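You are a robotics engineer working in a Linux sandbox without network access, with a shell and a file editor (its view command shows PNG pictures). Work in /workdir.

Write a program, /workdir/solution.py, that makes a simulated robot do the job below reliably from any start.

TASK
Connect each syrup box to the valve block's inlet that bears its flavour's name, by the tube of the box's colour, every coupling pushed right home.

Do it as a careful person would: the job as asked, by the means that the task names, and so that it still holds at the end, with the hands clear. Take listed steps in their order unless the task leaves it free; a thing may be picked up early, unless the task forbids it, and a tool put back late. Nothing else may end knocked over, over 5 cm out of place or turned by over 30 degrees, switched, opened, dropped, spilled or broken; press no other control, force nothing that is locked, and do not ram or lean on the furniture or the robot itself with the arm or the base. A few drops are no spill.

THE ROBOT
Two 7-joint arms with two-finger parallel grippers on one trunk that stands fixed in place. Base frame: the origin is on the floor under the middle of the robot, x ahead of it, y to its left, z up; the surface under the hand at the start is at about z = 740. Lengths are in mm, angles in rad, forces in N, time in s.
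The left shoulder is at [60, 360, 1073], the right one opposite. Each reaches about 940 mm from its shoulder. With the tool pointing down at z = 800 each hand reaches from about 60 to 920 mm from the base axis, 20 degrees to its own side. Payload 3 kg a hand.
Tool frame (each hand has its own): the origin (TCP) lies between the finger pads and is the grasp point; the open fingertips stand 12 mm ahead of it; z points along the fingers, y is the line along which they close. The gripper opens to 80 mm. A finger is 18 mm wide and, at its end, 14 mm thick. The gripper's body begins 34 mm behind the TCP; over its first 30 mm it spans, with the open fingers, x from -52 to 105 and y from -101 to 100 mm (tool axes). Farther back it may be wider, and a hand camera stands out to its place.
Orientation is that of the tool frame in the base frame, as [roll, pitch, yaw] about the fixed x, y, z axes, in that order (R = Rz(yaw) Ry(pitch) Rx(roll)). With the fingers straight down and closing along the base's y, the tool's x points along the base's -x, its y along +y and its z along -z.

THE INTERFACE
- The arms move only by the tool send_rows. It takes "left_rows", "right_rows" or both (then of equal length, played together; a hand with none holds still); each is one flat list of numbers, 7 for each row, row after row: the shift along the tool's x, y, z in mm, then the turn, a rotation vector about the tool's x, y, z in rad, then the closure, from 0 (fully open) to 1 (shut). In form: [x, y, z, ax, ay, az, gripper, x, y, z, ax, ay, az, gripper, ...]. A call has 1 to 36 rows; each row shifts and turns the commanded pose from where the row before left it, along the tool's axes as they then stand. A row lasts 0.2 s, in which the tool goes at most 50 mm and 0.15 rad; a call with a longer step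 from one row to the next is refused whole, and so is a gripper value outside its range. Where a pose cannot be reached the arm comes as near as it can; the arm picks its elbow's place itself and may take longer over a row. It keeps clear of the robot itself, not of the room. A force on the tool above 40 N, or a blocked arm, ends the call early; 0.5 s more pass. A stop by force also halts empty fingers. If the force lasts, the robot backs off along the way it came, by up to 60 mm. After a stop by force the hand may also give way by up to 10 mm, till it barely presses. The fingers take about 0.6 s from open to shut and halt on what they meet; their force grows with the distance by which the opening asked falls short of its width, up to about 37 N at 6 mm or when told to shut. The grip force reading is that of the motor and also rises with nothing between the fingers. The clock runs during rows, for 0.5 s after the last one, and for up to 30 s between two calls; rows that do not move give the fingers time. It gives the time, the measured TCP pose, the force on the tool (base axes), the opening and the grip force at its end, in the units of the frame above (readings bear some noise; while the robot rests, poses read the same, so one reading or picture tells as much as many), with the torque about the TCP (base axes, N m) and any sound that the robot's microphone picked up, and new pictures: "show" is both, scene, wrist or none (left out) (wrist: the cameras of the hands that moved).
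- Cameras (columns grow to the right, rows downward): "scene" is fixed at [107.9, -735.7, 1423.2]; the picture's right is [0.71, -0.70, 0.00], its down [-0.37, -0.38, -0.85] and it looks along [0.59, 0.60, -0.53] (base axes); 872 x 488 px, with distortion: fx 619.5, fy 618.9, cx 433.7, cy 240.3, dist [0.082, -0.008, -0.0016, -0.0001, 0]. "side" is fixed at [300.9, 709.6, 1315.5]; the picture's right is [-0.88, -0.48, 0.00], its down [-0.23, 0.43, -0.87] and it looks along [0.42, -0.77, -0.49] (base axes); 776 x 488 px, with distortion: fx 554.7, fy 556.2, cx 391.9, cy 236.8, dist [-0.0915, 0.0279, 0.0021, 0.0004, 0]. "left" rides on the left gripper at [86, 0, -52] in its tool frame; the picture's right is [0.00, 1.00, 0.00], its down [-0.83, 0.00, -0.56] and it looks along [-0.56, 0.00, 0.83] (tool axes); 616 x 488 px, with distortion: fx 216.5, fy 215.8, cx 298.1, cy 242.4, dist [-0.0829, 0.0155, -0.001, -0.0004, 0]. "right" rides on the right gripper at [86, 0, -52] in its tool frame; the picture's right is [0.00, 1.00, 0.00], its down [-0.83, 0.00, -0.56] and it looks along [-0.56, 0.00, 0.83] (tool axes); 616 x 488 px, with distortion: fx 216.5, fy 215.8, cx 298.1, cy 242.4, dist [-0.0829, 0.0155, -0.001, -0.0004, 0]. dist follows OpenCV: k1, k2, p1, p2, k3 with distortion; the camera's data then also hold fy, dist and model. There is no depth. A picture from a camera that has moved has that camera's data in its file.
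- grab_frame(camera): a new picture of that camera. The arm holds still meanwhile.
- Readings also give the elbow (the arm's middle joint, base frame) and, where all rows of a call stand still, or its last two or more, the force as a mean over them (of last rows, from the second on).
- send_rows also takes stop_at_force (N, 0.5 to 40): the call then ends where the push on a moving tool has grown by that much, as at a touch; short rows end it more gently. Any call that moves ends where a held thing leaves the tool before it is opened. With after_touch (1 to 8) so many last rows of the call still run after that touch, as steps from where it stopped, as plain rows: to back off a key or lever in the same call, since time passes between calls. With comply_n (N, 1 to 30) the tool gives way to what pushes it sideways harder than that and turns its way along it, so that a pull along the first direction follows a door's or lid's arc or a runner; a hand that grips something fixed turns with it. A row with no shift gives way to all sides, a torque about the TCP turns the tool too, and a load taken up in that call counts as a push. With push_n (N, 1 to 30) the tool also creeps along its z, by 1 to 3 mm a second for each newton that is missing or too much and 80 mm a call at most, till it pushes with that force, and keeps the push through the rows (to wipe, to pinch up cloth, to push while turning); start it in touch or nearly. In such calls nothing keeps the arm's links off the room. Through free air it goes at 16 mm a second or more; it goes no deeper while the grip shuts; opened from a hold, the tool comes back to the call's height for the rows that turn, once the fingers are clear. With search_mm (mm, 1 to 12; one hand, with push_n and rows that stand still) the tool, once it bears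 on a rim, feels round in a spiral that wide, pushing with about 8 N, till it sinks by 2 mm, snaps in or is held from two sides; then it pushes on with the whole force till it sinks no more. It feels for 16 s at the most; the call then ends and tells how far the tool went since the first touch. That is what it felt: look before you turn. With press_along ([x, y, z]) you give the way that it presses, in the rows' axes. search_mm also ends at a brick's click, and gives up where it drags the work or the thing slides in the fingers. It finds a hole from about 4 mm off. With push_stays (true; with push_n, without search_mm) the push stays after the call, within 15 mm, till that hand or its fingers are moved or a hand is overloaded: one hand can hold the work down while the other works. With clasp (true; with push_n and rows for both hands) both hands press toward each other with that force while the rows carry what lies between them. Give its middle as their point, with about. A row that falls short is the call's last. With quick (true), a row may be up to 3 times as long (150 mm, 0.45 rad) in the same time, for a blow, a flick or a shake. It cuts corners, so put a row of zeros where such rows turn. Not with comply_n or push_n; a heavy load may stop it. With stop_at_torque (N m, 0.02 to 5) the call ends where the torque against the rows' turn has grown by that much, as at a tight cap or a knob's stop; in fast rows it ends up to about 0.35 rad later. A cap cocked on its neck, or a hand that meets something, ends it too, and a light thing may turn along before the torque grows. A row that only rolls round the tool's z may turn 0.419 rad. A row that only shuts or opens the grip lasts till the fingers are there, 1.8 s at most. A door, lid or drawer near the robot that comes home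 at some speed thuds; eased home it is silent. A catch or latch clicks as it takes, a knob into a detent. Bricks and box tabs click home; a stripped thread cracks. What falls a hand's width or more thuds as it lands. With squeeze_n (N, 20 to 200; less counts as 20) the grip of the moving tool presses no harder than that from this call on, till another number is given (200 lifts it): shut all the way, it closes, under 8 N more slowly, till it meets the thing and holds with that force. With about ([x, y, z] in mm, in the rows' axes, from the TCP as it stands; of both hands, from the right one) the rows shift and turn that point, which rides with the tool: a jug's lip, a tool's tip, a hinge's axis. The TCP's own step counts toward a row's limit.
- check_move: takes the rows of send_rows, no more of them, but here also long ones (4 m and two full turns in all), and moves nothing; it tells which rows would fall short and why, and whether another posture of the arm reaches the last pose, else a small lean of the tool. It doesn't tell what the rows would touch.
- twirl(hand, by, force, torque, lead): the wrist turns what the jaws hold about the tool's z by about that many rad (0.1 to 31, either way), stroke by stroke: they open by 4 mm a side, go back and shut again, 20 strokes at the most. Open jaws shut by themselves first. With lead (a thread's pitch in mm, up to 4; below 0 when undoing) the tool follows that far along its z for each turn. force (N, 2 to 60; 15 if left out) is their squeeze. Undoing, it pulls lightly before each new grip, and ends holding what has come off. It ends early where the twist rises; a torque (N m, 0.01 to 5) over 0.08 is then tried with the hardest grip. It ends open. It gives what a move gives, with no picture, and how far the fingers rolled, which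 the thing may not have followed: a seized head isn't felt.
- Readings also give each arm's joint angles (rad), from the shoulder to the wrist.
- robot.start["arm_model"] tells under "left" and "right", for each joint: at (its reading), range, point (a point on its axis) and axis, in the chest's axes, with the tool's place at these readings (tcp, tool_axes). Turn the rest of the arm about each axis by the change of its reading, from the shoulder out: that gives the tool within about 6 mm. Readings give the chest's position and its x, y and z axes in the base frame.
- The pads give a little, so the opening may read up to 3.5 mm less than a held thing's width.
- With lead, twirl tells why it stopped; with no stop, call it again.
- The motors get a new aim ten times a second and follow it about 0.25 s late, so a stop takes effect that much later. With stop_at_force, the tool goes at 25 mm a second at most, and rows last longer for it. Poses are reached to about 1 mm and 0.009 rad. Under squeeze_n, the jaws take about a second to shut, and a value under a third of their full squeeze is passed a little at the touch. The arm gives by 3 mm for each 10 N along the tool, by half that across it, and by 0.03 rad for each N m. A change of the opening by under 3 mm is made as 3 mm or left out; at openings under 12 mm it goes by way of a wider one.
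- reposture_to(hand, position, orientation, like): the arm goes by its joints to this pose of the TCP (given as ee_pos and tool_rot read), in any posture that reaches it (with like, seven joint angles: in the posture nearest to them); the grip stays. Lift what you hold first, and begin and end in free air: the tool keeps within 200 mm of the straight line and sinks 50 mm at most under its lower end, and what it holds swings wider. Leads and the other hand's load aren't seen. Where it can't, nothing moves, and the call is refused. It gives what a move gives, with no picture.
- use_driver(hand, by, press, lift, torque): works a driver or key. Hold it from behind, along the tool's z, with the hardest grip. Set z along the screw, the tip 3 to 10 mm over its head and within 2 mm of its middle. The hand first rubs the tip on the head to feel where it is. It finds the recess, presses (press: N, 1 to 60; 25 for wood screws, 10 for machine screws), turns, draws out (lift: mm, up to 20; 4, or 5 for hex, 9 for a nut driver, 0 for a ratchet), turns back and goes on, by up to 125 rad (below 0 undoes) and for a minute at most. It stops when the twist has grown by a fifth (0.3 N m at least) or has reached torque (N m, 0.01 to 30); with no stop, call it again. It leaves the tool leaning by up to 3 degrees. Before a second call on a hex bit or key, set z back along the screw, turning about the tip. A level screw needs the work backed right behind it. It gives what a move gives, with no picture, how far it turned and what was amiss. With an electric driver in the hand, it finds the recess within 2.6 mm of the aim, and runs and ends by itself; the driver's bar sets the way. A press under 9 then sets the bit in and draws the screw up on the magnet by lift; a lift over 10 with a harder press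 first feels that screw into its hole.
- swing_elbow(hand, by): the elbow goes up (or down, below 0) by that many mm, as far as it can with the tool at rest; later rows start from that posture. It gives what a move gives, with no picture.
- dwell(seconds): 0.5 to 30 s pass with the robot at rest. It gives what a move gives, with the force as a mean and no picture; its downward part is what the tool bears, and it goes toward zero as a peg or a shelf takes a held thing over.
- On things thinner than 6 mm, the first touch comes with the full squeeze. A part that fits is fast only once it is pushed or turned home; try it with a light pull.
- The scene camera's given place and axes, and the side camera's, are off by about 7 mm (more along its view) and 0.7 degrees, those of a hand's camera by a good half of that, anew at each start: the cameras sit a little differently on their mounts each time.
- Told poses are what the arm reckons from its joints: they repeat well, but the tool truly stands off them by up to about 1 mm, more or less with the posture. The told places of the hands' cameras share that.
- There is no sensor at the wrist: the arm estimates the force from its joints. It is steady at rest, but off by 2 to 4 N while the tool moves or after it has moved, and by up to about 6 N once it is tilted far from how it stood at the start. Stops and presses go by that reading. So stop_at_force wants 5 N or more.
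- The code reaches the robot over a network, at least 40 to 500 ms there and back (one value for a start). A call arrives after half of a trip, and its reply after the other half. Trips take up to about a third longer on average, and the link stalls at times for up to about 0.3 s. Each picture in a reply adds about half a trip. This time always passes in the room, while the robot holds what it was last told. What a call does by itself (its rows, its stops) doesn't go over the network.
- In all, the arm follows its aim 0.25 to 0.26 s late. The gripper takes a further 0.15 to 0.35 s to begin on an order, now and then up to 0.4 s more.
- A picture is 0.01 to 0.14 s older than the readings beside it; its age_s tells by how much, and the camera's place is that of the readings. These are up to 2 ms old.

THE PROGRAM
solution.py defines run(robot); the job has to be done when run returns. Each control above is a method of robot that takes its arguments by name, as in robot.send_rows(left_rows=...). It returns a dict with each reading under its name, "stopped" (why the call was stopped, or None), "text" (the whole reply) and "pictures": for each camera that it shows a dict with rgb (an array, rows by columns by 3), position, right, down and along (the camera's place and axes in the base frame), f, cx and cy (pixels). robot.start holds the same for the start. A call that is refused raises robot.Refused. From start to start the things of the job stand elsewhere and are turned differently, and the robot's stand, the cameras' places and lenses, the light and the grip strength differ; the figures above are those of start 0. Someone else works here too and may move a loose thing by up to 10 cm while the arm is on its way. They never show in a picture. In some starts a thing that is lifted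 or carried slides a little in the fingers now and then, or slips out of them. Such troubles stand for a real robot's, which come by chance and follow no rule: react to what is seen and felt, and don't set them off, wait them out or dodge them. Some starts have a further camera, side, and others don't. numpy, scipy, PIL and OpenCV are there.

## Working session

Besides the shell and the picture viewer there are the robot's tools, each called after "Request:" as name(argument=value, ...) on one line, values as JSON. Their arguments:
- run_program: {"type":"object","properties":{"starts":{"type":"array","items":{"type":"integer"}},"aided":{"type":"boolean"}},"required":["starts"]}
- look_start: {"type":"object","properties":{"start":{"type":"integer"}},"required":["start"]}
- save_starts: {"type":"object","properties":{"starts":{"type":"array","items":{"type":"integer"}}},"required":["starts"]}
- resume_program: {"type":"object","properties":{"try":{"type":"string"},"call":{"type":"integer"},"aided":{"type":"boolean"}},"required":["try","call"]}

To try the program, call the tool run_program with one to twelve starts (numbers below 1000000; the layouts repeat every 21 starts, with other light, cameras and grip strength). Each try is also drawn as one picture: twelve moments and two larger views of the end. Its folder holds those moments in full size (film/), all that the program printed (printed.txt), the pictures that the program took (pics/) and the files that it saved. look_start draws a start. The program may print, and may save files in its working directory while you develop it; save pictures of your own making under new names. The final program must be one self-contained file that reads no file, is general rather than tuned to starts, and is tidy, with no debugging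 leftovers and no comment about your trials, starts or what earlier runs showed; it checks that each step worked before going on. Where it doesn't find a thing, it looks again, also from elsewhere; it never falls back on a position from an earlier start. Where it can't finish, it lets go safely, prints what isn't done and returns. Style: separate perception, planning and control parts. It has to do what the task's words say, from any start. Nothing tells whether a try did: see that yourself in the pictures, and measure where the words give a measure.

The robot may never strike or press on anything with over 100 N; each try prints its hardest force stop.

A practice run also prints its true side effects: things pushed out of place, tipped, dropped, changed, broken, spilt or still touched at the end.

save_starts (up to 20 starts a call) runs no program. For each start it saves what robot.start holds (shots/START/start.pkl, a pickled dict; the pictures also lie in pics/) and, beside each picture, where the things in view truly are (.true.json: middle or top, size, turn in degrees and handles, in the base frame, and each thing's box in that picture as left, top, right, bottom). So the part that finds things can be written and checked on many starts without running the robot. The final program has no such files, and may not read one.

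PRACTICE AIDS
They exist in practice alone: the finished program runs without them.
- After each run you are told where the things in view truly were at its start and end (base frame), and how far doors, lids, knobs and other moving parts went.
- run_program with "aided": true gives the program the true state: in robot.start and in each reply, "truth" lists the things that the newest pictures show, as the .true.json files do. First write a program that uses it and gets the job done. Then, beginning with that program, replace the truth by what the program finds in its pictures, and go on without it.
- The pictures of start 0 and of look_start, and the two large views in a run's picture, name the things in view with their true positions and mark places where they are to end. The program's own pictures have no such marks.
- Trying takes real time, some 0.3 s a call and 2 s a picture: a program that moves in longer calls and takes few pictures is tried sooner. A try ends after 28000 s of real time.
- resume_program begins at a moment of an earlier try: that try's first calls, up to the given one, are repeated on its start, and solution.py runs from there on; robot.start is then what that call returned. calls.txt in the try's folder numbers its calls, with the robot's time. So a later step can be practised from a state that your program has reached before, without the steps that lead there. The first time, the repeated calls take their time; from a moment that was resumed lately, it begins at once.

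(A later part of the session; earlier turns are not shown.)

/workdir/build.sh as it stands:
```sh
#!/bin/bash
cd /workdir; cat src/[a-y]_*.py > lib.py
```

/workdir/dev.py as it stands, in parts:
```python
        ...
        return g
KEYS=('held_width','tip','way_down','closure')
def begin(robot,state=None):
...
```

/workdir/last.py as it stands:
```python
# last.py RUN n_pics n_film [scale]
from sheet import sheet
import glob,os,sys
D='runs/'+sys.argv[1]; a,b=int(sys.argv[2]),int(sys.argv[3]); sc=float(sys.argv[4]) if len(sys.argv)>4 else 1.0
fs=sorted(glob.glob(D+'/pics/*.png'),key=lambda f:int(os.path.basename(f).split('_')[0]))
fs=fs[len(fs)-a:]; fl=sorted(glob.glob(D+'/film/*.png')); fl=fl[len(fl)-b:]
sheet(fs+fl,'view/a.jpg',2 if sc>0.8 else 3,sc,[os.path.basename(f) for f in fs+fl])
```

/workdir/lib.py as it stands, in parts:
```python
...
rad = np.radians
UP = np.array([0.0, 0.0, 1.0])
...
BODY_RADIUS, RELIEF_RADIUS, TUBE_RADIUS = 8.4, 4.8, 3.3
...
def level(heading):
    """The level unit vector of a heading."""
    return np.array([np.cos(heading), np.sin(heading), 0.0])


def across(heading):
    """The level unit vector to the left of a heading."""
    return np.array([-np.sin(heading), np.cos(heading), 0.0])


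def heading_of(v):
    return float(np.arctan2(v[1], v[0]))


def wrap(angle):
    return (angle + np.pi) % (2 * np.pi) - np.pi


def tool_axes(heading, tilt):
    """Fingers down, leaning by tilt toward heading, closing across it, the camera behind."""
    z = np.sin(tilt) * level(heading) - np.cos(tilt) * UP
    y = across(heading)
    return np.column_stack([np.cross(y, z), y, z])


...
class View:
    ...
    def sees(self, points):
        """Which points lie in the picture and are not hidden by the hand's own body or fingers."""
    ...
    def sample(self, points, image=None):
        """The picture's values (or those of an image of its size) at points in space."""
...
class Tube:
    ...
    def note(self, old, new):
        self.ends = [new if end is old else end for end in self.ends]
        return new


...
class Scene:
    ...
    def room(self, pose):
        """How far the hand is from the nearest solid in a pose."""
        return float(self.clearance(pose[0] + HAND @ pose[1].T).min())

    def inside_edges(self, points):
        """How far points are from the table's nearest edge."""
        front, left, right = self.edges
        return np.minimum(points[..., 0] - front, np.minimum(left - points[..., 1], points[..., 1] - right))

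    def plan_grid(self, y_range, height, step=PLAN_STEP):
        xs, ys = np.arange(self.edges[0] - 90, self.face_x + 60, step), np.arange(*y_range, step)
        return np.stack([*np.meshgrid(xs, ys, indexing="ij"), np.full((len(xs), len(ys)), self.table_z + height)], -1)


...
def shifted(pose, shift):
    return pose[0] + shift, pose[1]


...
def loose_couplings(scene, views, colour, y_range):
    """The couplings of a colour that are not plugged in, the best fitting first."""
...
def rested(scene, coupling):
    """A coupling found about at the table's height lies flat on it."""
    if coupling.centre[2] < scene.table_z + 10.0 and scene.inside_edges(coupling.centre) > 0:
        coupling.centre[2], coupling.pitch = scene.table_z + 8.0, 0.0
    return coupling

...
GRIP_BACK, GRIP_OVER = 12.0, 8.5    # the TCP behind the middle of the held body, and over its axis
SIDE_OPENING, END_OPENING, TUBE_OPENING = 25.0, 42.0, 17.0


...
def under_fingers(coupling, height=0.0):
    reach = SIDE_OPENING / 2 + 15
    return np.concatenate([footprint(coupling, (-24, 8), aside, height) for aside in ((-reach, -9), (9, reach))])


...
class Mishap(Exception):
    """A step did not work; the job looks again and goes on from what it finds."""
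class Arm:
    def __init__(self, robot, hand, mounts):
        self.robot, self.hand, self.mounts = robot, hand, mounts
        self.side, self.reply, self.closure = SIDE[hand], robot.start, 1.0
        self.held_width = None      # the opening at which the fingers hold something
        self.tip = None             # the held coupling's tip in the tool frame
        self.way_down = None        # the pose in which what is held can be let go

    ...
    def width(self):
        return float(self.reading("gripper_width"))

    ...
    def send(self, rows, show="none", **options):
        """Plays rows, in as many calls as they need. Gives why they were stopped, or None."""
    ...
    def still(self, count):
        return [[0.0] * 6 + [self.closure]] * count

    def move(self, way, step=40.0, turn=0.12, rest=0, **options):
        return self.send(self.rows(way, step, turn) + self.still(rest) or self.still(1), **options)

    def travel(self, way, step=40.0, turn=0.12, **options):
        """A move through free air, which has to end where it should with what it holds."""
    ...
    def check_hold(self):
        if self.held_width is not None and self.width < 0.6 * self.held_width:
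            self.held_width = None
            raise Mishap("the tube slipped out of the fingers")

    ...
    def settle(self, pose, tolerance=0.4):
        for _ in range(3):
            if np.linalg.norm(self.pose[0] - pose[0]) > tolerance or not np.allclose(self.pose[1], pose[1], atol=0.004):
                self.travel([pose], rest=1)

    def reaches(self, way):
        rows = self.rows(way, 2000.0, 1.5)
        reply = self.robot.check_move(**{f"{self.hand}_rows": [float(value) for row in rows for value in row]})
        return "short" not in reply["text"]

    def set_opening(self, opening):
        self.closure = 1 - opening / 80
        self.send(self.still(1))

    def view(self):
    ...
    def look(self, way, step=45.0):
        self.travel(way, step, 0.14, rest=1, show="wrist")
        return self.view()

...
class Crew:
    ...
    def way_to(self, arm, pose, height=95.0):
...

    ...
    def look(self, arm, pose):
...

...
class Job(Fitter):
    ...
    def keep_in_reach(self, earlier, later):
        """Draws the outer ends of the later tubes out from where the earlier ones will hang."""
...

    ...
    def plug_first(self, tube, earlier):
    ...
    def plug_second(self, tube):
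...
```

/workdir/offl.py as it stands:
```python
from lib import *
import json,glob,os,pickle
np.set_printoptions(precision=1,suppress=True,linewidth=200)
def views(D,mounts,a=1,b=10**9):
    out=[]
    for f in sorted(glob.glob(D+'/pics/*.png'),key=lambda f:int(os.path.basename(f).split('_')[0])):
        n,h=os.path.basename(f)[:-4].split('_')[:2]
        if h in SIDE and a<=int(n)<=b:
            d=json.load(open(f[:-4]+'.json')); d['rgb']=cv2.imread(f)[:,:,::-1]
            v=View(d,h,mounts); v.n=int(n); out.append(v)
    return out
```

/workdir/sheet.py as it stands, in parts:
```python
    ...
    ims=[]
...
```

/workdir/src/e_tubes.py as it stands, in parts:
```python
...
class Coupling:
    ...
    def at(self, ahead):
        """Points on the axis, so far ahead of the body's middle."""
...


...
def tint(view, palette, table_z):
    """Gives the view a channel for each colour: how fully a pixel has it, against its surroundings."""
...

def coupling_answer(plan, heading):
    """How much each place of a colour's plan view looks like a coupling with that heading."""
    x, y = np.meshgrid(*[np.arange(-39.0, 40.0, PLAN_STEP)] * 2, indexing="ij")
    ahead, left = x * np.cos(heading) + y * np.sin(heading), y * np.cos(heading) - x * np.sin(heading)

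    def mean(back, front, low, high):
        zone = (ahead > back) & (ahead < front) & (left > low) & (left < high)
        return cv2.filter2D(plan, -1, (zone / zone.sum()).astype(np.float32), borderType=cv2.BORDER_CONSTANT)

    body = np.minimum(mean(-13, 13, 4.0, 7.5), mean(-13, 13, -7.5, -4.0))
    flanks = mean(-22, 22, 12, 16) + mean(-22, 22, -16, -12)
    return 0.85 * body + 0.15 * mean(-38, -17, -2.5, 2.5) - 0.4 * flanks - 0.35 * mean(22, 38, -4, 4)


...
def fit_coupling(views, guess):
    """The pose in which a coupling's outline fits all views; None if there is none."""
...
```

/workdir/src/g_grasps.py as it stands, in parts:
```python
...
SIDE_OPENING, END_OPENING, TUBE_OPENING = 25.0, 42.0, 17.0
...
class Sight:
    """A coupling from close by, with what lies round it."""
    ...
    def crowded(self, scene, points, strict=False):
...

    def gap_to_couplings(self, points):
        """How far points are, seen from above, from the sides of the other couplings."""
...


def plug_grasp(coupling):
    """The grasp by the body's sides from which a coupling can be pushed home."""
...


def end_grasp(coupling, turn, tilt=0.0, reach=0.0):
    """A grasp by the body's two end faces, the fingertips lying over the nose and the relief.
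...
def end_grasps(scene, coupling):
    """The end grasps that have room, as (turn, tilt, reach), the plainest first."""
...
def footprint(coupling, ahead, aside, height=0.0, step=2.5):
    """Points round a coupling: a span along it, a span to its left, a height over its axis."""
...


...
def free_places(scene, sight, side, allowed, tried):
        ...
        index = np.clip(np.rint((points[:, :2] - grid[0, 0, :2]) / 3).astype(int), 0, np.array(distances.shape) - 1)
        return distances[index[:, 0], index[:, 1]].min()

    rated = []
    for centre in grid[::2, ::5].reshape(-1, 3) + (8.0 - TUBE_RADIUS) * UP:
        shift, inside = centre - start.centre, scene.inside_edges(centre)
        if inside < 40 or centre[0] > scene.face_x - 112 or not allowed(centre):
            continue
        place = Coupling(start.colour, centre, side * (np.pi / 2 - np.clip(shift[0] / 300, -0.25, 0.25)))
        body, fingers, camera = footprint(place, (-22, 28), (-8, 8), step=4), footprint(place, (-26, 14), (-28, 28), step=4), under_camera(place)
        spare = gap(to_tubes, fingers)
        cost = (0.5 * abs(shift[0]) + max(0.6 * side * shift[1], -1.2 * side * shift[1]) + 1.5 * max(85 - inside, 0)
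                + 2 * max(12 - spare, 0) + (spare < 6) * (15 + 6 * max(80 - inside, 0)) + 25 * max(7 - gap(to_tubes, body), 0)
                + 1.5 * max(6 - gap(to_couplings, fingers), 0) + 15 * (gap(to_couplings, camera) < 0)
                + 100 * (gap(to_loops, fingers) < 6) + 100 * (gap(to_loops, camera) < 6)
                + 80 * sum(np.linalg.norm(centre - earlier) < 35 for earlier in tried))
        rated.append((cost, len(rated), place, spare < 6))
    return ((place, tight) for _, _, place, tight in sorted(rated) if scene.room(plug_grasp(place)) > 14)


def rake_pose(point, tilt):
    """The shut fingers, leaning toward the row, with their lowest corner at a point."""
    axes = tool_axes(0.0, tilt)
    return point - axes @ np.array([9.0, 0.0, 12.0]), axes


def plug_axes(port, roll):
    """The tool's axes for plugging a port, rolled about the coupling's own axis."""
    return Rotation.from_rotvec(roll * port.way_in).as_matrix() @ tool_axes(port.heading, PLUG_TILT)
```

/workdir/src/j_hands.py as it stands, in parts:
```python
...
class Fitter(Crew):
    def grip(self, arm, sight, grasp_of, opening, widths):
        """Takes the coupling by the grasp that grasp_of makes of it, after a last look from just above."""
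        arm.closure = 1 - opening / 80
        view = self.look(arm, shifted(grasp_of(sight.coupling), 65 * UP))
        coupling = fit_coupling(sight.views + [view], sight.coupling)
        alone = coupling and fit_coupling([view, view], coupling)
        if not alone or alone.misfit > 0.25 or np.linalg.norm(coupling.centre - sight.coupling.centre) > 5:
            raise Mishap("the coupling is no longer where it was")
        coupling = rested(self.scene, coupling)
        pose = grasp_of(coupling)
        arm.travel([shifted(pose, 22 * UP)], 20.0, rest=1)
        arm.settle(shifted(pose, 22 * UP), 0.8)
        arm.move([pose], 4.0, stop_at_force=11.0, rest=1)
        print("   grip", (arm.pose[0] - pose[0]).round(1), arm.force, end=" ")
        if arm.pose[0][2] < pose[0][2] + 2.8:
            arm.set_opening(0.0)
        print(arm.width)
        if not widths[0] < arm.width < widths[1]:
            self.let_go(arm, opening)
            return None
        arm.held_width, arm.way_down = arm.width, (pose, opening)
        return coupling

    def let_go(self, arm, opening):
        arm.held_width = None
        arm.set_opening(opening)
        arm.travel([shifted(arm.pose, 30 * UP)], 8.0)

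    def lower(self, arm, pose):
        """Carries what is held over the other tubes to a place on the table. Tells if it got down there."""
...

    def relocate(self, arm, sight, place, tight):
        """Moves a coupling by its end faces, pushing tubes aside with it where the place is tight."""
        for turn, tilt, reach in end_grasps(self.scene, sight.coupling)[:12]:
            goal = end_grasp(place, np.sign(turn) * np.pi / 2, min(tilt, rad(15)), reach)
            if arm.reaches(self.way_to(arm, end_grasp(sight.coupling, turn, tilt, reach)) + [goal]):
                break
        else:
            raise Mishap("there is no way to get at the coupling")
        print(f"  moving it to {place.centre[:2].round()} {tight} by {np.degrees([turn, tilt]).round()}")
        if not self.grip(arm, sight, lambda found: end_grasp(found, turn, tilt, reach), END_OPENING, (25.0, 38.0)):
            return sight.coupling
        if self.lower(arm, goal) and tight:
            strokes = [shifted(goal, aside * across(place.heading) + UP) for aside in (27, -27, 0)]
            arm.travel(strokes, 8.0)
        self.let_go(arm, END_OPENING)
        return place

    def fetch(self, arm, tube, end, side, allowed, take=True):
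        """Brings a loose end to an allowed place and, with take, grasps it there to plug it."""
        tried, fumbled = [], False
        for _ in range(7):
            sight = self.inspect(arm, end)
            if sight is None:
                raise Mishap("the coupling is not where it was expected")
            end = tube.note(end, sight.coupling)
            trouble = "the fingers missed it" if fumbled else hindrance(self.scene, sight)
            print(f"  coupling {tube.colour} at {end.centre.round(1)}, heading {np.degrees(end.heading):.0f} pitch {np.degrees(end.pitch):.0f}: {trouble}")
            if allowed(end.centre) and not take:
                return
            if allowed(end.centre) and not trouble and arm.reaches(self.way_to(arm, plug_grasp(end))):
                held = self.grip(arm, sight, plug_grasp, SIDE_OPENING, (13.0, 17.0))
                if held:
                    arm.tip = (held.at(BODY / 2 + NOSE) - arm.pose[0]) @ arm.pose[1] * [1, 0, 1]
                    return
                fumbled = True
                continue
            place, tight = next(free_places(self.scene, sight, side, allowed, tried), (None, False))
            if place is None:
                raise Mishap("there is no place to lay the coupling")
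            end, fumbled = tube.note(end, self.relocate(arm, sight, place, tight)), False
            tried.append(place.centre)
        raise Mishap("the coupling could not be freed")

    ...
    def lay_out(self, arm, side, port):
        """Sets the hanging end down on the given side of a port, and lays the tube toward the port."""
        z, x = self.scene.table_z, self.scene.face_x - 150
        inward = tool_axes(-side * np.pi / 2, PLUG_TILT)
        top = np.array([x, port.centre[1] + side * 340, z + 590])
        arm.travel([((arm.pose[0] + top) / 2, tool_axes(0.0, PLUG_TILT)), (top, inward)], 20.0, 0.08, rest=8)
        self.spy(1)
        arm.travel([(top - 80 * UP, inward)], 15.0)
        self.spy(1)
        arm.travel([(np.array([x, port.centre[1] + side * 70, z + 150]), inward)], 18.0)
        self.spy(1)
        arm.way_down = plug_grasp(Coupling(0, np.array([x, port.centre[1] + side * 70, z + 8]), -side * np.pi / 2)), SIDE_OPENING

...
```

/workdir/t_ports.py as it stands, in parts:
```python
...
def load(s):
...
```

View /workdir/view/a.jpg

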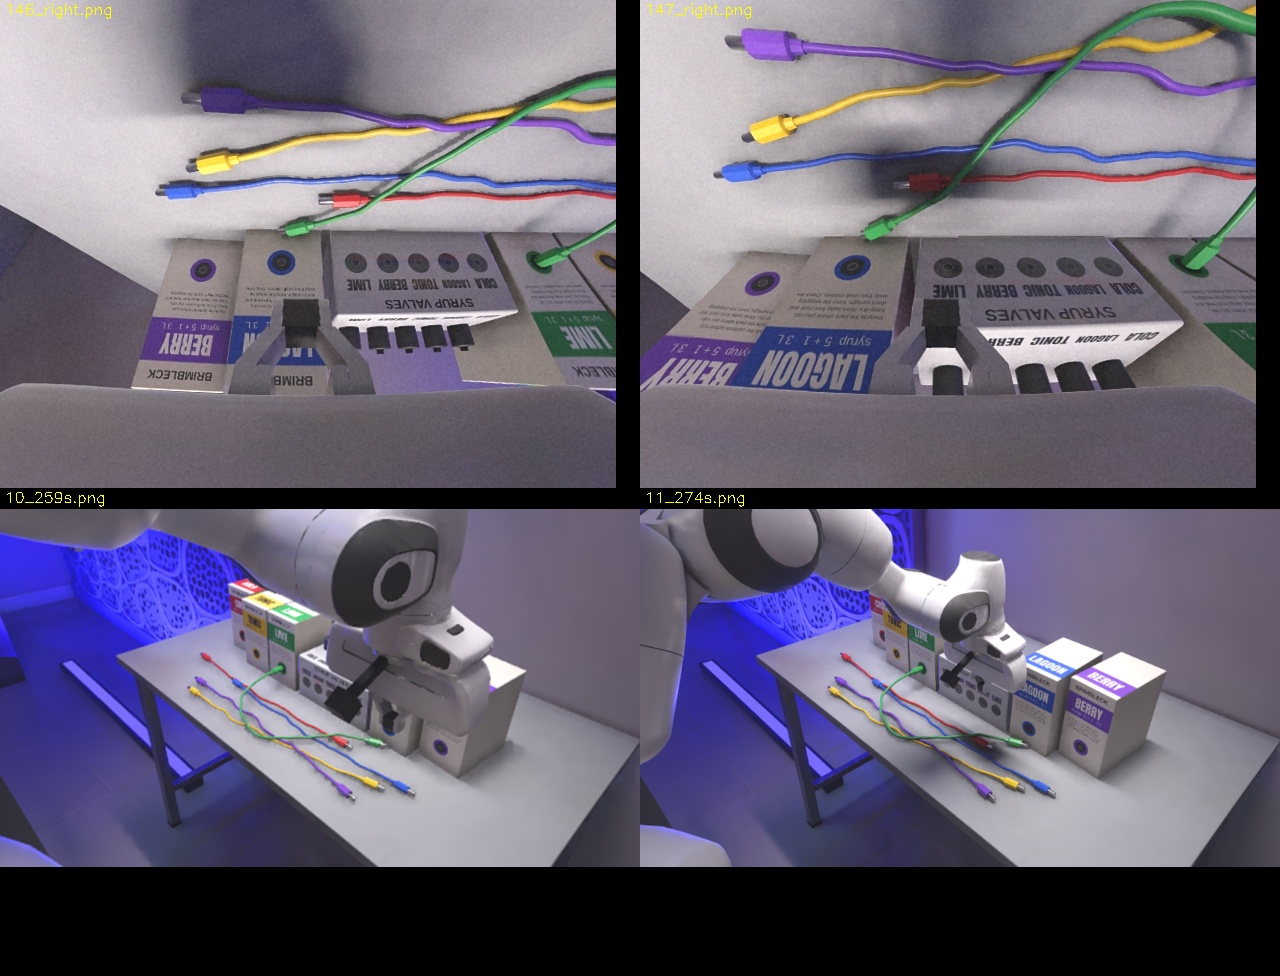

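```bash
cd /workdir; python - <<'EOF'
def sub(p,a,b):
    s=open(p).read(); assert a in s,(p,a); open(p,'w').write(s.replace(a,b))
g='src/g_grasps.py'
sub(g,'np.clip(shift[0] / 300, -0.25, 0.25)','np.clip(shift[0] / 700, -0.15, 0.15)')
sub(g,'scene.room(plug_grasp(place)) > 14','scene.room(plug_grasp(place)) > 9')
s=open(g).read(); a=s.index('def rake_pose'); b=s.index('def plug_axes')
s=s[:a]+'''def tube_grasp(spot, turn, tilt):
    """A grasp across the tube at a spot on it, with the fingertips just past its underside."""
    axes = tool_axes(spot.heading + turn, tilt)
    return spot.centre - 2.0 * UP + axes @ np.array([-9.0 * bool(tilt), 0.0, -12.0]) + 4.5 * np.sin(tilt) * level(spot.heading + turn), axes


def tube_grasps(scene, sight, avoid):
    """Ways to take a coupling's tube, as (spot, turn, tilt), the nearest to the coupling first."""
    coupling, rated = sight.coupling, []
    grid = scene.plan_grid(coupling.centre[1] + np.array([-240, 240]), TUBE_RADIUS)
    for spot in tube_spots(sight.views, coupling.colour, grid):
        away = np.linalg.norm(coupling.centre - spot.centre)
        if away < 42 or scene.inside_edges(spot.centre) < 5:
            continue
        if (coupling.centre - spot.centre) @ spot.axis < 0:
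            spot.heading = wrap(spot.heading + np.pi)
        beside = np.concatenate([footprint(spot, (-10, 10), aside) for aside in ((-23, -5), (5, 23))])
        for turn, tilt in product((0.0, np.pi), rad([0, 14, 26])):
            heading = abs(wrap(spot.heading + turn))
            if heading < rad(125) and scene.room(tube_grasp(spot, turn, tilt)) > 4:
                cost = (away + 15 * heading + 40 * tilt + 60 * (sight.crowded(scene, beside, strict=True).sum() > 2)
                        + 150 * (sight.gap_to_couplings(beside).min() < 0)
                        + 150 * sum(np.linalg.norm(spot.centre - earlier) < 25 for earlier in avoid))
                rated.append((cost, len(rated), spot, turn, tilt))
    return [grasp[2:] for grasp in sorted(rated)]


'''+s[b:]
open(g,'w').write(s)
sub('src/e_tubes.py','''def coupling_answer(''','''def tube_spots(views, colour, grid):
    """Short pieces of a tube that lie low over a level grid of points, each with its middle and heading."""
    points = grid[:, :, None] + np.arange(-12.0, 33.0, 3.0)[:, None] * UP
    seen = np.array([view.sees(points) for view in views])
    shown = np.array([view.sample(points, view.tints[colour]) for view in views])
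    weight = np.where(seen, shown, 1.0).min(0) ** 2 * (seen.sum(0) > 2)
    points, weight = points[weight > 0.2], weight[weight > 0.2]
    spots = []
    for seed in points[np.argsort(-weight)][::5]:
        if all(np.linalg.norm((seed - spot.centre)[:2]) > 12 for spot in spots):
            near = weight * (np.linalg.norm((points - seed)[:, :2], axis=1) < 13)
            middle = near @ points / near.sum()
            spread, axes = np.linalg.eigh((near * (points - middle)[:, :2].T) @ (points - middle)[:, :2] / near.sum())
            middle[2] = max(middle[2], grid[0, 0, 2])
            spots.append(Coupling(colour, middle, heading_of(axes[:, 1]), misfit=float(spread[0] / (spread[1] + 1e-9) + (near.sum() < 40))))
    return [spot for spot in spots if spot.misfit < 0.2 and spot.centre[2] < grid[0, 0, 2] + 21]


def coupling_answer(''')
j='src/j_hands.py'
s=open(j).read(); a=s.index('    def grip('); b=s.index('    def let_go')
s=s[:a]+'''    def grip(self, arm, pose, opening, widths):
        """Goes down to a pose and shuts the fingers. Tells whether they hold a thing of the expected width."""
        arm.closure = 1 - opening / 80
        arm.travel(self.way_to(arm, shifted(pose, 22 * UP), 0.0 if np.linalg.norm(arm.pose[0] - pose[0]) < 80 else 95.0), 30.0, rest=1)
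        arm.settle(shifted(pose, 22 * UP), 0.8)
        arm.move([pose], 4.0, stop_at_force=11.0, rest=1)
        print("   grip", (arm.pose[0] - pose[0]).round(1), arm.force, end=" ")
        if arm.pose[0][2] < pose[0][2] + 2.8:
            arm.set_opening(0.0)
        print(arm.width)
        if not widths[0] < arm.width < widths[1]:
            self.let_go(arm, opening)
            return False
        arm.held_width, arm.way_down = arm.width, (pose, opening)
        return True

    def last_look(self, arm, sight, pose, opening):
        """The coupling as measured with one more look from just above a pose."""
        arm.closure = 1 - opening / 80
        view = self.look(arm, shifted(pose, 65 * UP))
        coupling = fit_coupling(sight.views + [view], sight.coupling)
        alone = coupling and fit_coupling([view, view], coupling)
        if not alone or alone.misfit > 0.25 or np.linalg.norm(coupling.centre - sight.coupling.centre) > 5:
            raise Mishap("the coupling is no longer where it was")
        return rested(self.scene, coupling)

'''+s[b:]
a=s.index('    def relocate('); b=s.index('    def fetch(')
s=s[:a]+'''    def move_by_ends(self, arm, sight, place, tight):
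        """Moves a coupling by its end faces, pushing tubes aside with it where the place is tight."""
        for turn, tilt, reach in end_grasps(self.scene, sight.coupling)[:12]:
            pose = end_grasp(sight.coupling, turn, tilt, reach)
            goal = end_grasp(place, np.sign(turn) * np.pi / 2, min(tilt, rad(15)), reach)
            if arm.reaches(self.way_to(arm, pose) + [goal]):
                break
        else:
            return False
        print(f"  moving it to {place.centre[:2].round()} {tight} by {np.degrees([turn, tilt]).round()}")
        coupling = self.last_look(arm, sight, pose, END_OPENING)
        if not self.grip(arm, end_grasp(coupling, turn, tilt, reach), END_OPENING, (25.0, 38.0)):
            return False
        if self.lower(arm, goal) and tight:
            arm.travel([shifted(goal, aside * across(place.heading) + UP) for aside in (27, -27, 0)], 8.0)
        self.let_go(arm, END_OPENING)
        return True

    def move_by_tube(self, arm, sight, place, tried):
        """Moves a coupling roughly to a place by the tube behind it."""
        for spot, turn, tilt in tube_grasps(self.scene, sight, tried)[:12]:
            behind = place.at(-np.linalg.norm(sight.coupling.centre - spot.centre))
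            pose, goal = (tube_grasp(piece, turn, tilt) for piece in (spot, Coupling(spot.colour, behind, place.heading)))
            goal = shifted(goal, 3 * UP - max(8 - self.scene.room(goal), 0) * level(0.0))
            if arm.reaches(self.way_to(arm, pose) + [goal]):
                break
        else:
            return False
        print(f"  hauling it to {place.centre[:2].round()} from {spot.centre.round(1)} {np.degrees([spot.heading, turn, tilt]).round()}")
        tried.append(spot.centre)
        if not self.grip(arm, pose, TUBE_OPENING, (1.5, 14.0)):
            return False
        self.lower(arm, goal)
        self.let_go(arm, TUBE_OPENING)
        return True

'''+s[b:]
s=s.replace('''                held = self.grip(arm, sight, plug_grasp, SIDE_OPENING, (13.0, 17.0))
                if held:
                    arm.tip = (held.at(''','''                end = tube.note(end, self.last_look(arm, sight, plug_grasp(end), SIDE_OPENING))
                if self.grip(arm, plug_grasp(end), SIDE_OPENING, (13.0, 17.0)):
                    arm.tip = (end.at(''')
s=s.replace('''            end, fumbled = tube.note(end, self.relocate(arm, sight, place, tight)), False
            tried.append(place.centre)
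''','''            if self.move_by_ends(arm, sight, place, tight):
                tried.append(place.centre)
                end, fumbled = tube.note(end, place), False
            elif self.move_by_tube(arm, sight, place, tried):
                end, fumbled = tube.note(end, place), False
''')
open(j,'w').write(s)
EOF
./build.sh; cat > t_spot.py <<'EOF'
from offl import *
import time
st=pickle.load(open('runs/015_start0/state107.pkl','rb')); sc=st['scene']
V=[tint(v,sc.palette,sc.table_z) for v in views('runs/015_start0',st['mounts'])[-3:]]
c=loose_couplings(sc,V,2,(-500,0))[0]; print(c)
t=time.time()
for s in sorted(tube_spots(V,2,sc.plan_grid((-500,-20),3.3)),key=lambda s:s.centre[1]): print(s.centre,round(np.degrees(s.heading)),round(s.misfit,2))
print(time.time()-t)
for s,tu,ti in tube_grasps(sc,Sight(c,V,[]),[])[:5]: print(s.centre,np.degrees([s.heading,tu,ti]),tube_grasp(s,tu,ti)[0])
for col in (3,4):
  print(np.array([s.centre[2] for s in sorted(tube_spots(V,col,sc.plan_grid((-500,-20),3.3)),key=lambda s:s.centre[1])]))
EOF
python t_spot.py
```

```text
Coupling(colour=2, centre=array([ 777.4, -257.3,  751.5]), heading=np.float64(-1.0090844017905582), pitch=np.float64(-0.1113783100370852), misfit=0.10434015409801431)
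[ 755.8 -221.3  754.5] 122 0.13
[ 747.7 -208.8  755.5] 123 0.11
[ 741.9 -199.3  756. ] 122 0.11
[ 734.8 -189.5  756.6] 128 0.1
[ 725.3 -179.7  755.7] 141 0.08
[ 706.8 -164.6  753.9] 141 0.11
[ 697.3 -157.1  753.7] 143 0.14
[ 683.  -145.9  752.8] 142 0.13
[ 672.9 -137.8  753.5] 137 0.13
[ 660.6 -125.7  753.1] 136 0.1
[ 648.3 -114.7  752.7] 139 0.11
[ 639.7 -106.5  752.3] 133 0.11
[633.4 -99.1 751.2] 128 0.16
0.4540536403656006
[ 686.9 -149.1  753. ] [-37.6   0.    0. ] [ 686.9 -149.1  763. ]
[ 686.9 -149.1  753. ] [-37.6   0.   14. ] [ 692.4 -153.4  764.8]
[ 686.9 -149.1  753. ] [-37.6   0.   26. ] [ 690.7 -152.1  765.7]
[ 671.8 -136.5  753.3] [-43.1   0.    0. ] [ 671.8 -136.5  763.3]
[ 671.8 -136.5  753.3] [-43.1   0.   14. ] [ 676.8 -141.2  765.1]
[748.9 745.9 745.2 744.  756.2 744.  744.  744.  744.  744.  744.  744.  744.  744.5 744.  744.  744.  744.  744.  744. ]
[748.8 748.  747.  746.3 746.1 746.8 747.7 748.5 748.6 749.5 749.1 747.9]
```

```bash
cd /workdir; python - <<'EOF'
def sub(p,a,b):
    s=open(p).read(); assert a in s,(p,a); open(p,'w').write(s.replace(a,b))
sub('src/g_grasps.py','''    return spot.centre - 2.0 * UP + axes @ np.array([-9.0 * bool(tilt), 0.0, -12.0]) + 4.5 * np.sin(tilt) * level(spot.heading + turn), axes''',
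'''    return spot.centre - 2.5 * UP - axes @ np.array([9.0 * np.sign(tilt), 0.0, 12.0]), axes''')
EOF
./build.sh; cat > solution.py <<'EOF'
import sys; sys.path.insert(0,'/workdir')
from dev import *
def run(robot):
    spy,job,save=begin(robot,'/workdir/runs/015_start0/state107.pkl')
    order=job.order()
    for i,tube in enumerate(order[:2]):
        lib.print('== tube',tube.colour)
        if len(tube.open_ports)==2:
            job.keep_in_reach(order[:i+1],order[i+1:]); save()
            job.plug_first(tube,order[:i]); save()
        if tube.open_ports:
            job.plug_second(tube); save()
EOF
```

```text
(no output)
```

Request:
resume_program(try="015_start0", call=107, aided=true)

```text
start 0: the program crashed; ended at 338 s after 37 calls; force stops 1, the hardest at 40 N; side effects: none; picture: runs/016_start0/film.png
truly, at the start (base frame, mm): red tube middle [730.0, 8.0, 744.0]; red coupling middle [718.0, 281.0, 748.0], turned 100.0 degrees; red coupling middle [769.0, -263.0, 748.0], turned 71.0 degrees; yellow tube middle [654.0, -217.0, 744.0]; yellow coupling middle [610.0, 52.0, 748.0], turned 9.0 degrees; yellow coupling middle [711.0, -484.0, 748.0], turned 50.0 degrees; green tube middle [773.0, -106.0, 744.0]; green coupling middle [749.0, 167.0, 748.0], turned 91.0 degrees; green coupling middle [794.0, -379.0, 748.0], turned 15.0 degrees; blue tube middle [698.0, -114.0, 744.0]; blue coupling middle [702.0, 160.0, 748.0], turned 43.0 degrees; blue coupling middle [711.0, -387.0, 748.0], turned 48.0 degrees; purple tube middle [649.0, 3.0, 744.0]; purple coupling middle [635.0, 276.0, 748.0], turned 17.0 degrees; purple coupling middle [643.0, -271.0, 748.0], turned -95.0 degrees; tonic syrup box middle [880.0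, 190.0, 840.0], turned -90.0 degrees
truly, at the end (base frame, mm): red tube middle [717.0, 61.0, 744.0]; red coupling middle [720.0, 335.0, 749.0], turned 2.0 degrees; red coupling middle [725.0, -213.0, 749.0], turned 163.0 degrees; yellow tube middle [625.0, -69.0, 744.0]; yellow coupling middle [597.0, 203.0, 749.0], turned 8.0 degrees; yellow coupling middle [673.0, -339.0, 749.0], turned -171.0 degrees; green tube middle [679.0, -115.0, 756.0]; green coupling middle [782.0, 80.0, 792.0], turned -85.0 degrees; green coupling middle [702.0, -380.0, 749.0], turned -162.0 degrees; blue tube middle [695.0, -134.0, 744.0]; blue coupling middle [699.0, 140.0, 749.0], turned 4.0 degrees; blue coupling middle [680.0, -408.0, 749.0], turned 172.0 degrees; purple tube middle [635.0, -42.0, 746.0]; purple coupling middle [636.0, 232.0, 749.0], turned 1.0 degrees; purple coupling middle [620.0, -315.0, 749.0], turned 175.0 degrees; lagoon syrup box middle [880.0, -280.0, 840.0], turned -90.0 degrees
[107 255s] == tube 2
[114 273s]   coupling 2 at [ 777.7 -257.3  751.6], heading -59 pitch -5: it is too near the row
[115 273s]   moving it to [ 651. -392.] False by [69. 33.]
[120 287s]    grip [ 0.2 -0.3  0.8] [-1.5  0.2  0.8] [121 288s] 0.0
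[124 291s]   hauling it to [ 651. -392.] from [ 690.2 -151.3  753.2] [-37.   0.   0.]
[128 301s]    grip [0.4 0.1 0. ] [-0.4  0.9 -0.6] [129 302s] 5.0
[137 323s]   coupling 2 at [ 696.8 -372.6  752.2], heading -78 pitch -1: it is too near the row
[138 323s]   moving it to [ 627. -373.] False by [90.  0.]
[142 335s]    grip [-0.1 -0.2 -0.2] [-0.4  0.7  0.1] [143 337s] 27.7
   STOP 144 stopped in row 2 (right hand): the force on the tool passed its limit at 40 N (the readings are from after the stop); the commanded pose is now the measured one
Traceback (most recent call last):
  File "solution.py", line 12, in run
    job.plug_second(tube); save()
    ~~~~~~~~~~~~~~~^^^^^^
  File "/workdir/lib.py", line 1347, in plug_second
    self.fetch(arm, tube, tube.ends[0], side, lambda centre: np.linalg.norm(centre - anchor.centre) < 500)
    ~~~~~~~~~~^^^^^^^^^^^^^^^^^^^^^^^^^^^^^^^^^^^^^^^^^^^^^^^^^^^^^^^^^^^^^^^^^^^^^^^^^^^^^^^^^^^^^^^^^^^^
  File "/workdir/lib.py", line 1207, in fetch
    if self.move_by_ends(arm, sight, place, tight):
       ~~~~~~~~~~~~~~~~~^^^^^^^^^^^^^^^^^^^^^^^^^^
  File "/workdir/lib.py", line 1162, in move_by_ends
    if self.lower(arm, goal) and tight:
       ~~~~~~~~~~^^^^^^^^^^^
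  File "/workdir/lib.py", line 1144, in lower
    arm.travel([raised(arm.pose, pose[0][2] + 55)], 10.0)
    ~~~~~~~~~~^^^^^^^^^^^^^^^^^^^^^^^^^^^^^^^^^^^^^^^^^^^
  File "/workdir/lib.py", line 982, in travel
    self.check_hold()
    ~~~~~~~~~~~~~~~^^
  File "/workdir/lib.py", line 991, in check_hold
    raise Mishap("the tube slipped out of the fingers")
lib.Mishap: the tube slipped out of the fingers
```

```bash
cd /workdir; python last.py 016_start0 3 3
```

```text
(no output)
```

View /workdir/view/a.jpg

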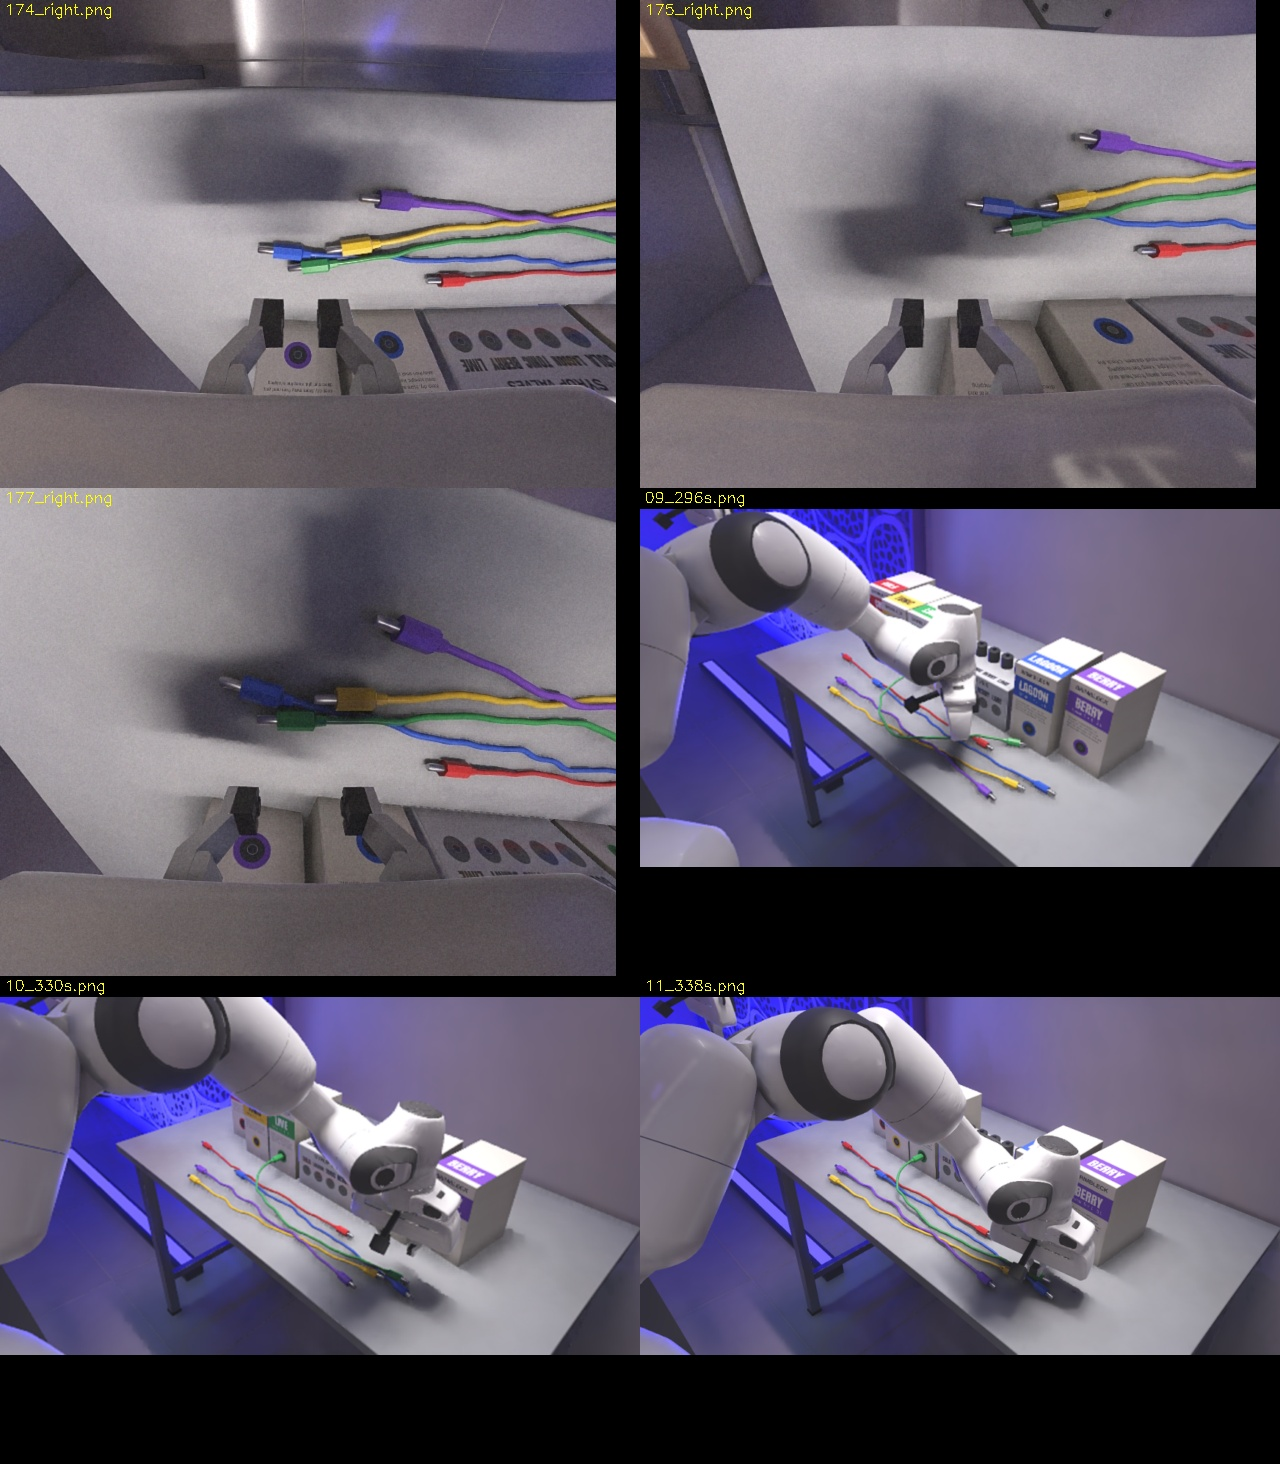

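```bash
cd /workdir; cat > ed.py <<'EOF'
def sub(p,a,b):
    p='/workdir/src/'+p+'.py'; s=open(p).read(); assert s.count(a)==1,(p,s.count(a),a); open(p,'w').write(s.replace(a,b))
def cut(p,a,b,new):
    p='/workdir/src/'+p+'.py'; s=open(p).read(); i=s.index(a); j=s.index(b,i) if b else len(s); open(p,'w').write(s[:i]+new+s[j:])
EOF
python - <<'EOF'
from ed import *
sub('g_grasps','''SIDE_OPENING, END_OPENING, TUBE_OPENING = 25.0, 42.0, 17.0
''','''

@dataclass(frozen=True)
class Grip:
    opening: float
    widths: tuple       # between which the opening lies with the right thing held
    squeeze: float
    press: float        # how much deeper than planned the fingers try to go


BY_SIDES = Grip(25.0, (13.0, 17.0), 200.0, 0.0)
BY_ENDS = Grip(42.0, (26.0, 39.0), 20.0, 2.0)
BY_TUBE = Grip(17.0, (1.5, 14.0), 20.0, 1.0)
''')
sub('g_grasps','SIDE_OPENING / 2','BY_SIDES.opening / 2')
sub('h_arm','''    def set_opening(self, opening):
        self.closure = 1 - opening / 80
        self.send(self.still(1))
''','''    def set_opening(self, opening, **options):
        self.closure = 1 - opening / 80
        self.send(self.still(1), **options)
''')
sub('h_arm','''        self.held_width = None      # the opening at which the fingers hold something
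''','''        self.grip = None            # the kind of grip with which the fingers hold something
''')
sub('h_arm','''        if self.held_width is not None and self.width < 0.6 * self.held_width:
            self.held_width = None
''','''        if self.grip and self.width < 0.7 * self.grip.widths[0]:
            self.grip = None
''')
cut('j_hands','    def grip(','    def last_look','''    def take(self, arm, pose, grip):
        """Goes down to a pose and shuts the fingers. Tells whether they hold a thing of the expected width."""
        arm.closure = 1 - grip.opening / 80
        arm.travel(self.way_to(arm, shifted(pose, 22 * UP), 0.0 if np.linalg.norm(arm.pose[0] - pose[0]) < 80 else 95.0), 30.0, rest=1)
        arm.settle(shifted(pose, 22 * UP), 0.8)
        arm.move([shifted(pose, -grip.press * UP)], 4.0, stop_at_force=12.0, rest=1)
        print("   grip", (arm.pose[0] - pose[0]).round(1), arm.force, end=" ")
        if arm.pose[0][2] < pose[0][2] + 2.8:
            arm.set_opening(0.0, squeeze_n=grip.squeeze)
        print(arm.width)
        if not grip.widths[0] < arm.width < grip.widths[1]:
            self.let_go(arm, grip)
            return False
        arm.grip, arm.way_down = grip, pose
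        return True

''')
p='/workdir/src/j_hands.py'; s=open(p).read()
for a,b in (('def last_look(self, arm, sight, pose, opening)','def last_look(self, arm, sight, pose, grip)'),
 ('arm.closure = 1 - opening / 80\n        view','arm.closure = 1 - grip.opening / 80\n        view'),
 ('''def let_go(self, arm, opening):
        arm.held_width = None
        arm.set_opening(opening)''','''def let_go(self, arm, grip):
        arm.grip = None
        arm.set_opening(grip.opening)'''),
 ('END_OPENING, (25.0, 38.0)','BY_ENDS'),('TUBE_OPENING, (1.5, 14.0)','BY_TUBE'),('SIDE_OPENING, (13.0, 17.0)','BY_SIDES'),
 ('-side * np.pi / 2)), SIDE_OPENING','-side * np.pi / 2))'),
 ('END_OPENING','BY_ENDS'),('TUBE_OPENING','BY_TUBE'),('SIDE_OPENING','BY_SIDES'),('self.grip(','self.take(')):
    assert a in s,a; s=s.replace(a,b)
open(p,'w').write(s)
EOF
./build.sh; sed -i "s/KEYS=('held_width',/KEYS=('grip',/" dev.py; cat >> dev.py <<'EOF'
def steps(job,save,n=5):
    order=job.order()
    for i,tube in enumerate(order[:n]):
        if tube.open_ports: lib.print('== tube',tube.colour)
        if len(tube.open_ports)==2:
            job.keep_in_reach(order[:i+1],order[i+1:]); save()
            job.plug_first(tube,order[:i]); save()
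        if tube.open_ports:
            job.plug_second(tube); save()
EOF
cat > solution.py <<'EOF'
import sys; sys.path.insert(0,'/workdir')
from dev import *
def run(robot):
    spy,job,save=begin(robot,'/workdir/runs/015_start0/state107.pkl')
    try: steps(job,save,2)
    except Mishap as m: lib.print('MISHAP',m)
EOF
```

```text
(no output)
```

Request:
resume_program(try="015_start0", call=107, aided=true)

```text
start 0: the program ran to its end; ended at 865 s after 256 calls; force stops 0; side effects: none; picture: runs/017_start0/film.png
truly, at the start (base frame, mm): red tube middle [730.0, 8.0, 744.0]; red coupling middle [718.0, 281.0, 748.0], turned 100.0 degrees; red coupling middle [769.0, -263.0, 748.0], turned 71.0 degrees; yellow tube middle [654.0, -217.0, 744.0]; yellow coupling middle [610.0, 52.0, 748.0], turned 9.0 degrees; yellow coupling middle [711.0, -484.0, 748.0], turned 50.0 degrees; green tube middle [773.0, -106.0, 744.0]; green coupling middle [749.0, 167.0, 748.0], turned 91.0 degrees; green coupling middle [794.0, -379.0, 748.0], turned 15.0 degrees; blue tube middle [698.0, -114.0, 744.0]; blue coupling middle [702.0, 160.0, 748.0], turned 43.0 degrees; blue coupling middle [711.0, -387.0, 748.0], turned 48.0 degrees; purple tube middle [649.0, 3.0, 744.0]; purple coupling middle [635.0, 276.0, 748.0], turned 17.0 degrees; purple coupling middle [643.0, -271.0, 748.0], turned -95.0 degrees; tonic syrup box middle [880.0, 190.0, 840.0], turned -90.0 degrees
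truly, at the end (base frame, mm): red tube middle [715.0, 50.0, 744.0]; red coupling middle [719.0, 325.0, 749.0], turned 2.0 degrees; red coupling middle [713.0, -223.0, 749.0], turned 171.0 degrees; yellow tube middle [624.0, -64.0, 744.0]; yellow coupling middle [596.0, 209.0, 749.0], turned 6.0 degrees; yellow coupling middle [675.0, -332.0, 749.0], turned -167.0 degrees; green tube middle [653.0, -53.0, 766.0]; green coupling middle [782.0, 80.0, 792.0], turned -41.0 degrees; green coupling middle [783.0, -184.0, 792.0], turned -99.0 degrees; blue tube middle [620.0, -184.0, 757.0]; blue coupling middle [664.0, -409.0, 749.0], turned 56.0 degrees; blue coupling middle [783.0, -58.0, 792.0], turned -126.0 degrees; purple tube middle [628.0, -128.0, 746.0]; purple coupling middle [644.0, 146.0, 749.0], turned -2.0 degrees; purple coupling middle [611.0, -401.0, 749.0], turned 163.0 degrees; berry syrup box middle [908.0, -400.0, 840.0], turned -95.0 degrees
coupling 3 at [ 709.7 -387.7  748.7], heading -83 pitch 0: it is too near the row
[215 520s]   moving it to [ 675. -388.] False by [90.  0.]
[218 532s]    grip [-0.7  0.2 -0.9] [-1.8 -0.1 -0.2] [219 534s] 28.1
[227 550s]   coupling 3 at [ 675.2 -380.4  754.4], heading -91 pitch -10: None
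[231 563s]    grip [ 0.3 -0.2  0.4] [-1.9 -0.7 -1.3] [232 564s] 14.8
[245 616s]   port off by [-4.7 -1.6  0. ]
[246 618s]   port off by [-4.7 -1.6  0. ]
[247 618s]    roll 0
[253 631s]    search ['the right tool went since the first touch: [5.6, 0.0, 0.5]', 'stopped in row 3 (right hand): it sank and bears again, or is held from two sides; the commanded pose is now the measured one']
[254 632s]    d 9.4 off [-0.  -0.2 -0.6] F [-0.1 -0.2  0.3] False
[255 634s]    d 10.2 off [-0.  -0.  -0.5] F [-12.1  -4.1   2.7] False
[256 635s]    d 14.8 off [-0.  -0.  -0.3] F [-10.9  -2.1   1.7] True
[257 637s]    d 13.9 off [-0.  -0.5 -0.8] F [ 8.   3.6 -0.1] False
[258 638s]    d 13.9 off [-0.  -0.4 -0.7] F [1.7 2.  1.5] False
[260 641s] saved
[263 648s]   coupling 3 at [ 657.9 -501.2  748.7], heading -80 pitch 0: None
[265 648s]   moving it to [ 657. -501.] False by [90.  0.]
[269 662s]    grip [-0.3 -0.  -2.2] [-0.7 -0.7 -0.1] [270 664s] 28.1
[278 679s]   coupling 3 at [ 657.9 -500.1  748.7], heading -82 pitch 0: None
[280 679s]   moving it to [ 681. -530.] False by [90.  0.]
[285 694s]    grip [ 0.2 -0.1 -1.8] [-1.4 -0.2  0.3] [286 696s] 28.1
[294 713s]   coupling 3 at [ 680.9 -509.1  748.7], heading -79 pitch 0: None
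[301 730s]    grip [ 2.1 -1.4 12.7] [-1.2 -1.9 -1.8] [301 730s] 24.1
[306 741s]   coupling 3 at [ 680.8 -508.9  748.7], heading -78 pitch 0: the fingers missed it
[307 741s]   moving it to [ 651. -509.] False by [90.  0.]
[313 757s]    grip [ 0.1 -0.2 -1.7] [-0.2  1.  -0.2] [314 759s] 28.1
[322 776s]   coupling 3 at [ 655.5 -504.3  748.7], heading -82 pitch 0: None
[324 776s]   moving it to [ 615. -474.] False by [90.  0.]
[330 791s]    grip [-0.1  0.5 -2.1] [-0.7  0.8 -0.9] [331 793s] 28.1
[339 810s]   coupling 3 at [ 617.9 -472.3  748.7], heading -87 pitch 0: None
[341 810s]   moving it to [ 597. -442.] False by [90.  0.]
[344 822s]    grip [ 0.6 -0.8 -1.8] [-0.8  0.4 -0.3] [345 824s] 28.1
[353 840s]   coupling 3 at [ 599.8 -444.3  748.7], heading -75 pitch 0: there is no room for the fingers
[354 840s]   moving it to [ 663. -399.] False by [90.  0.]
[357 851s]    grip [-0.3 -0.  -1.9] [-0.5 -1.2 -1.7] [358 853s] 28.1
[363 865s] MISHAP the coupling could not be freed
```

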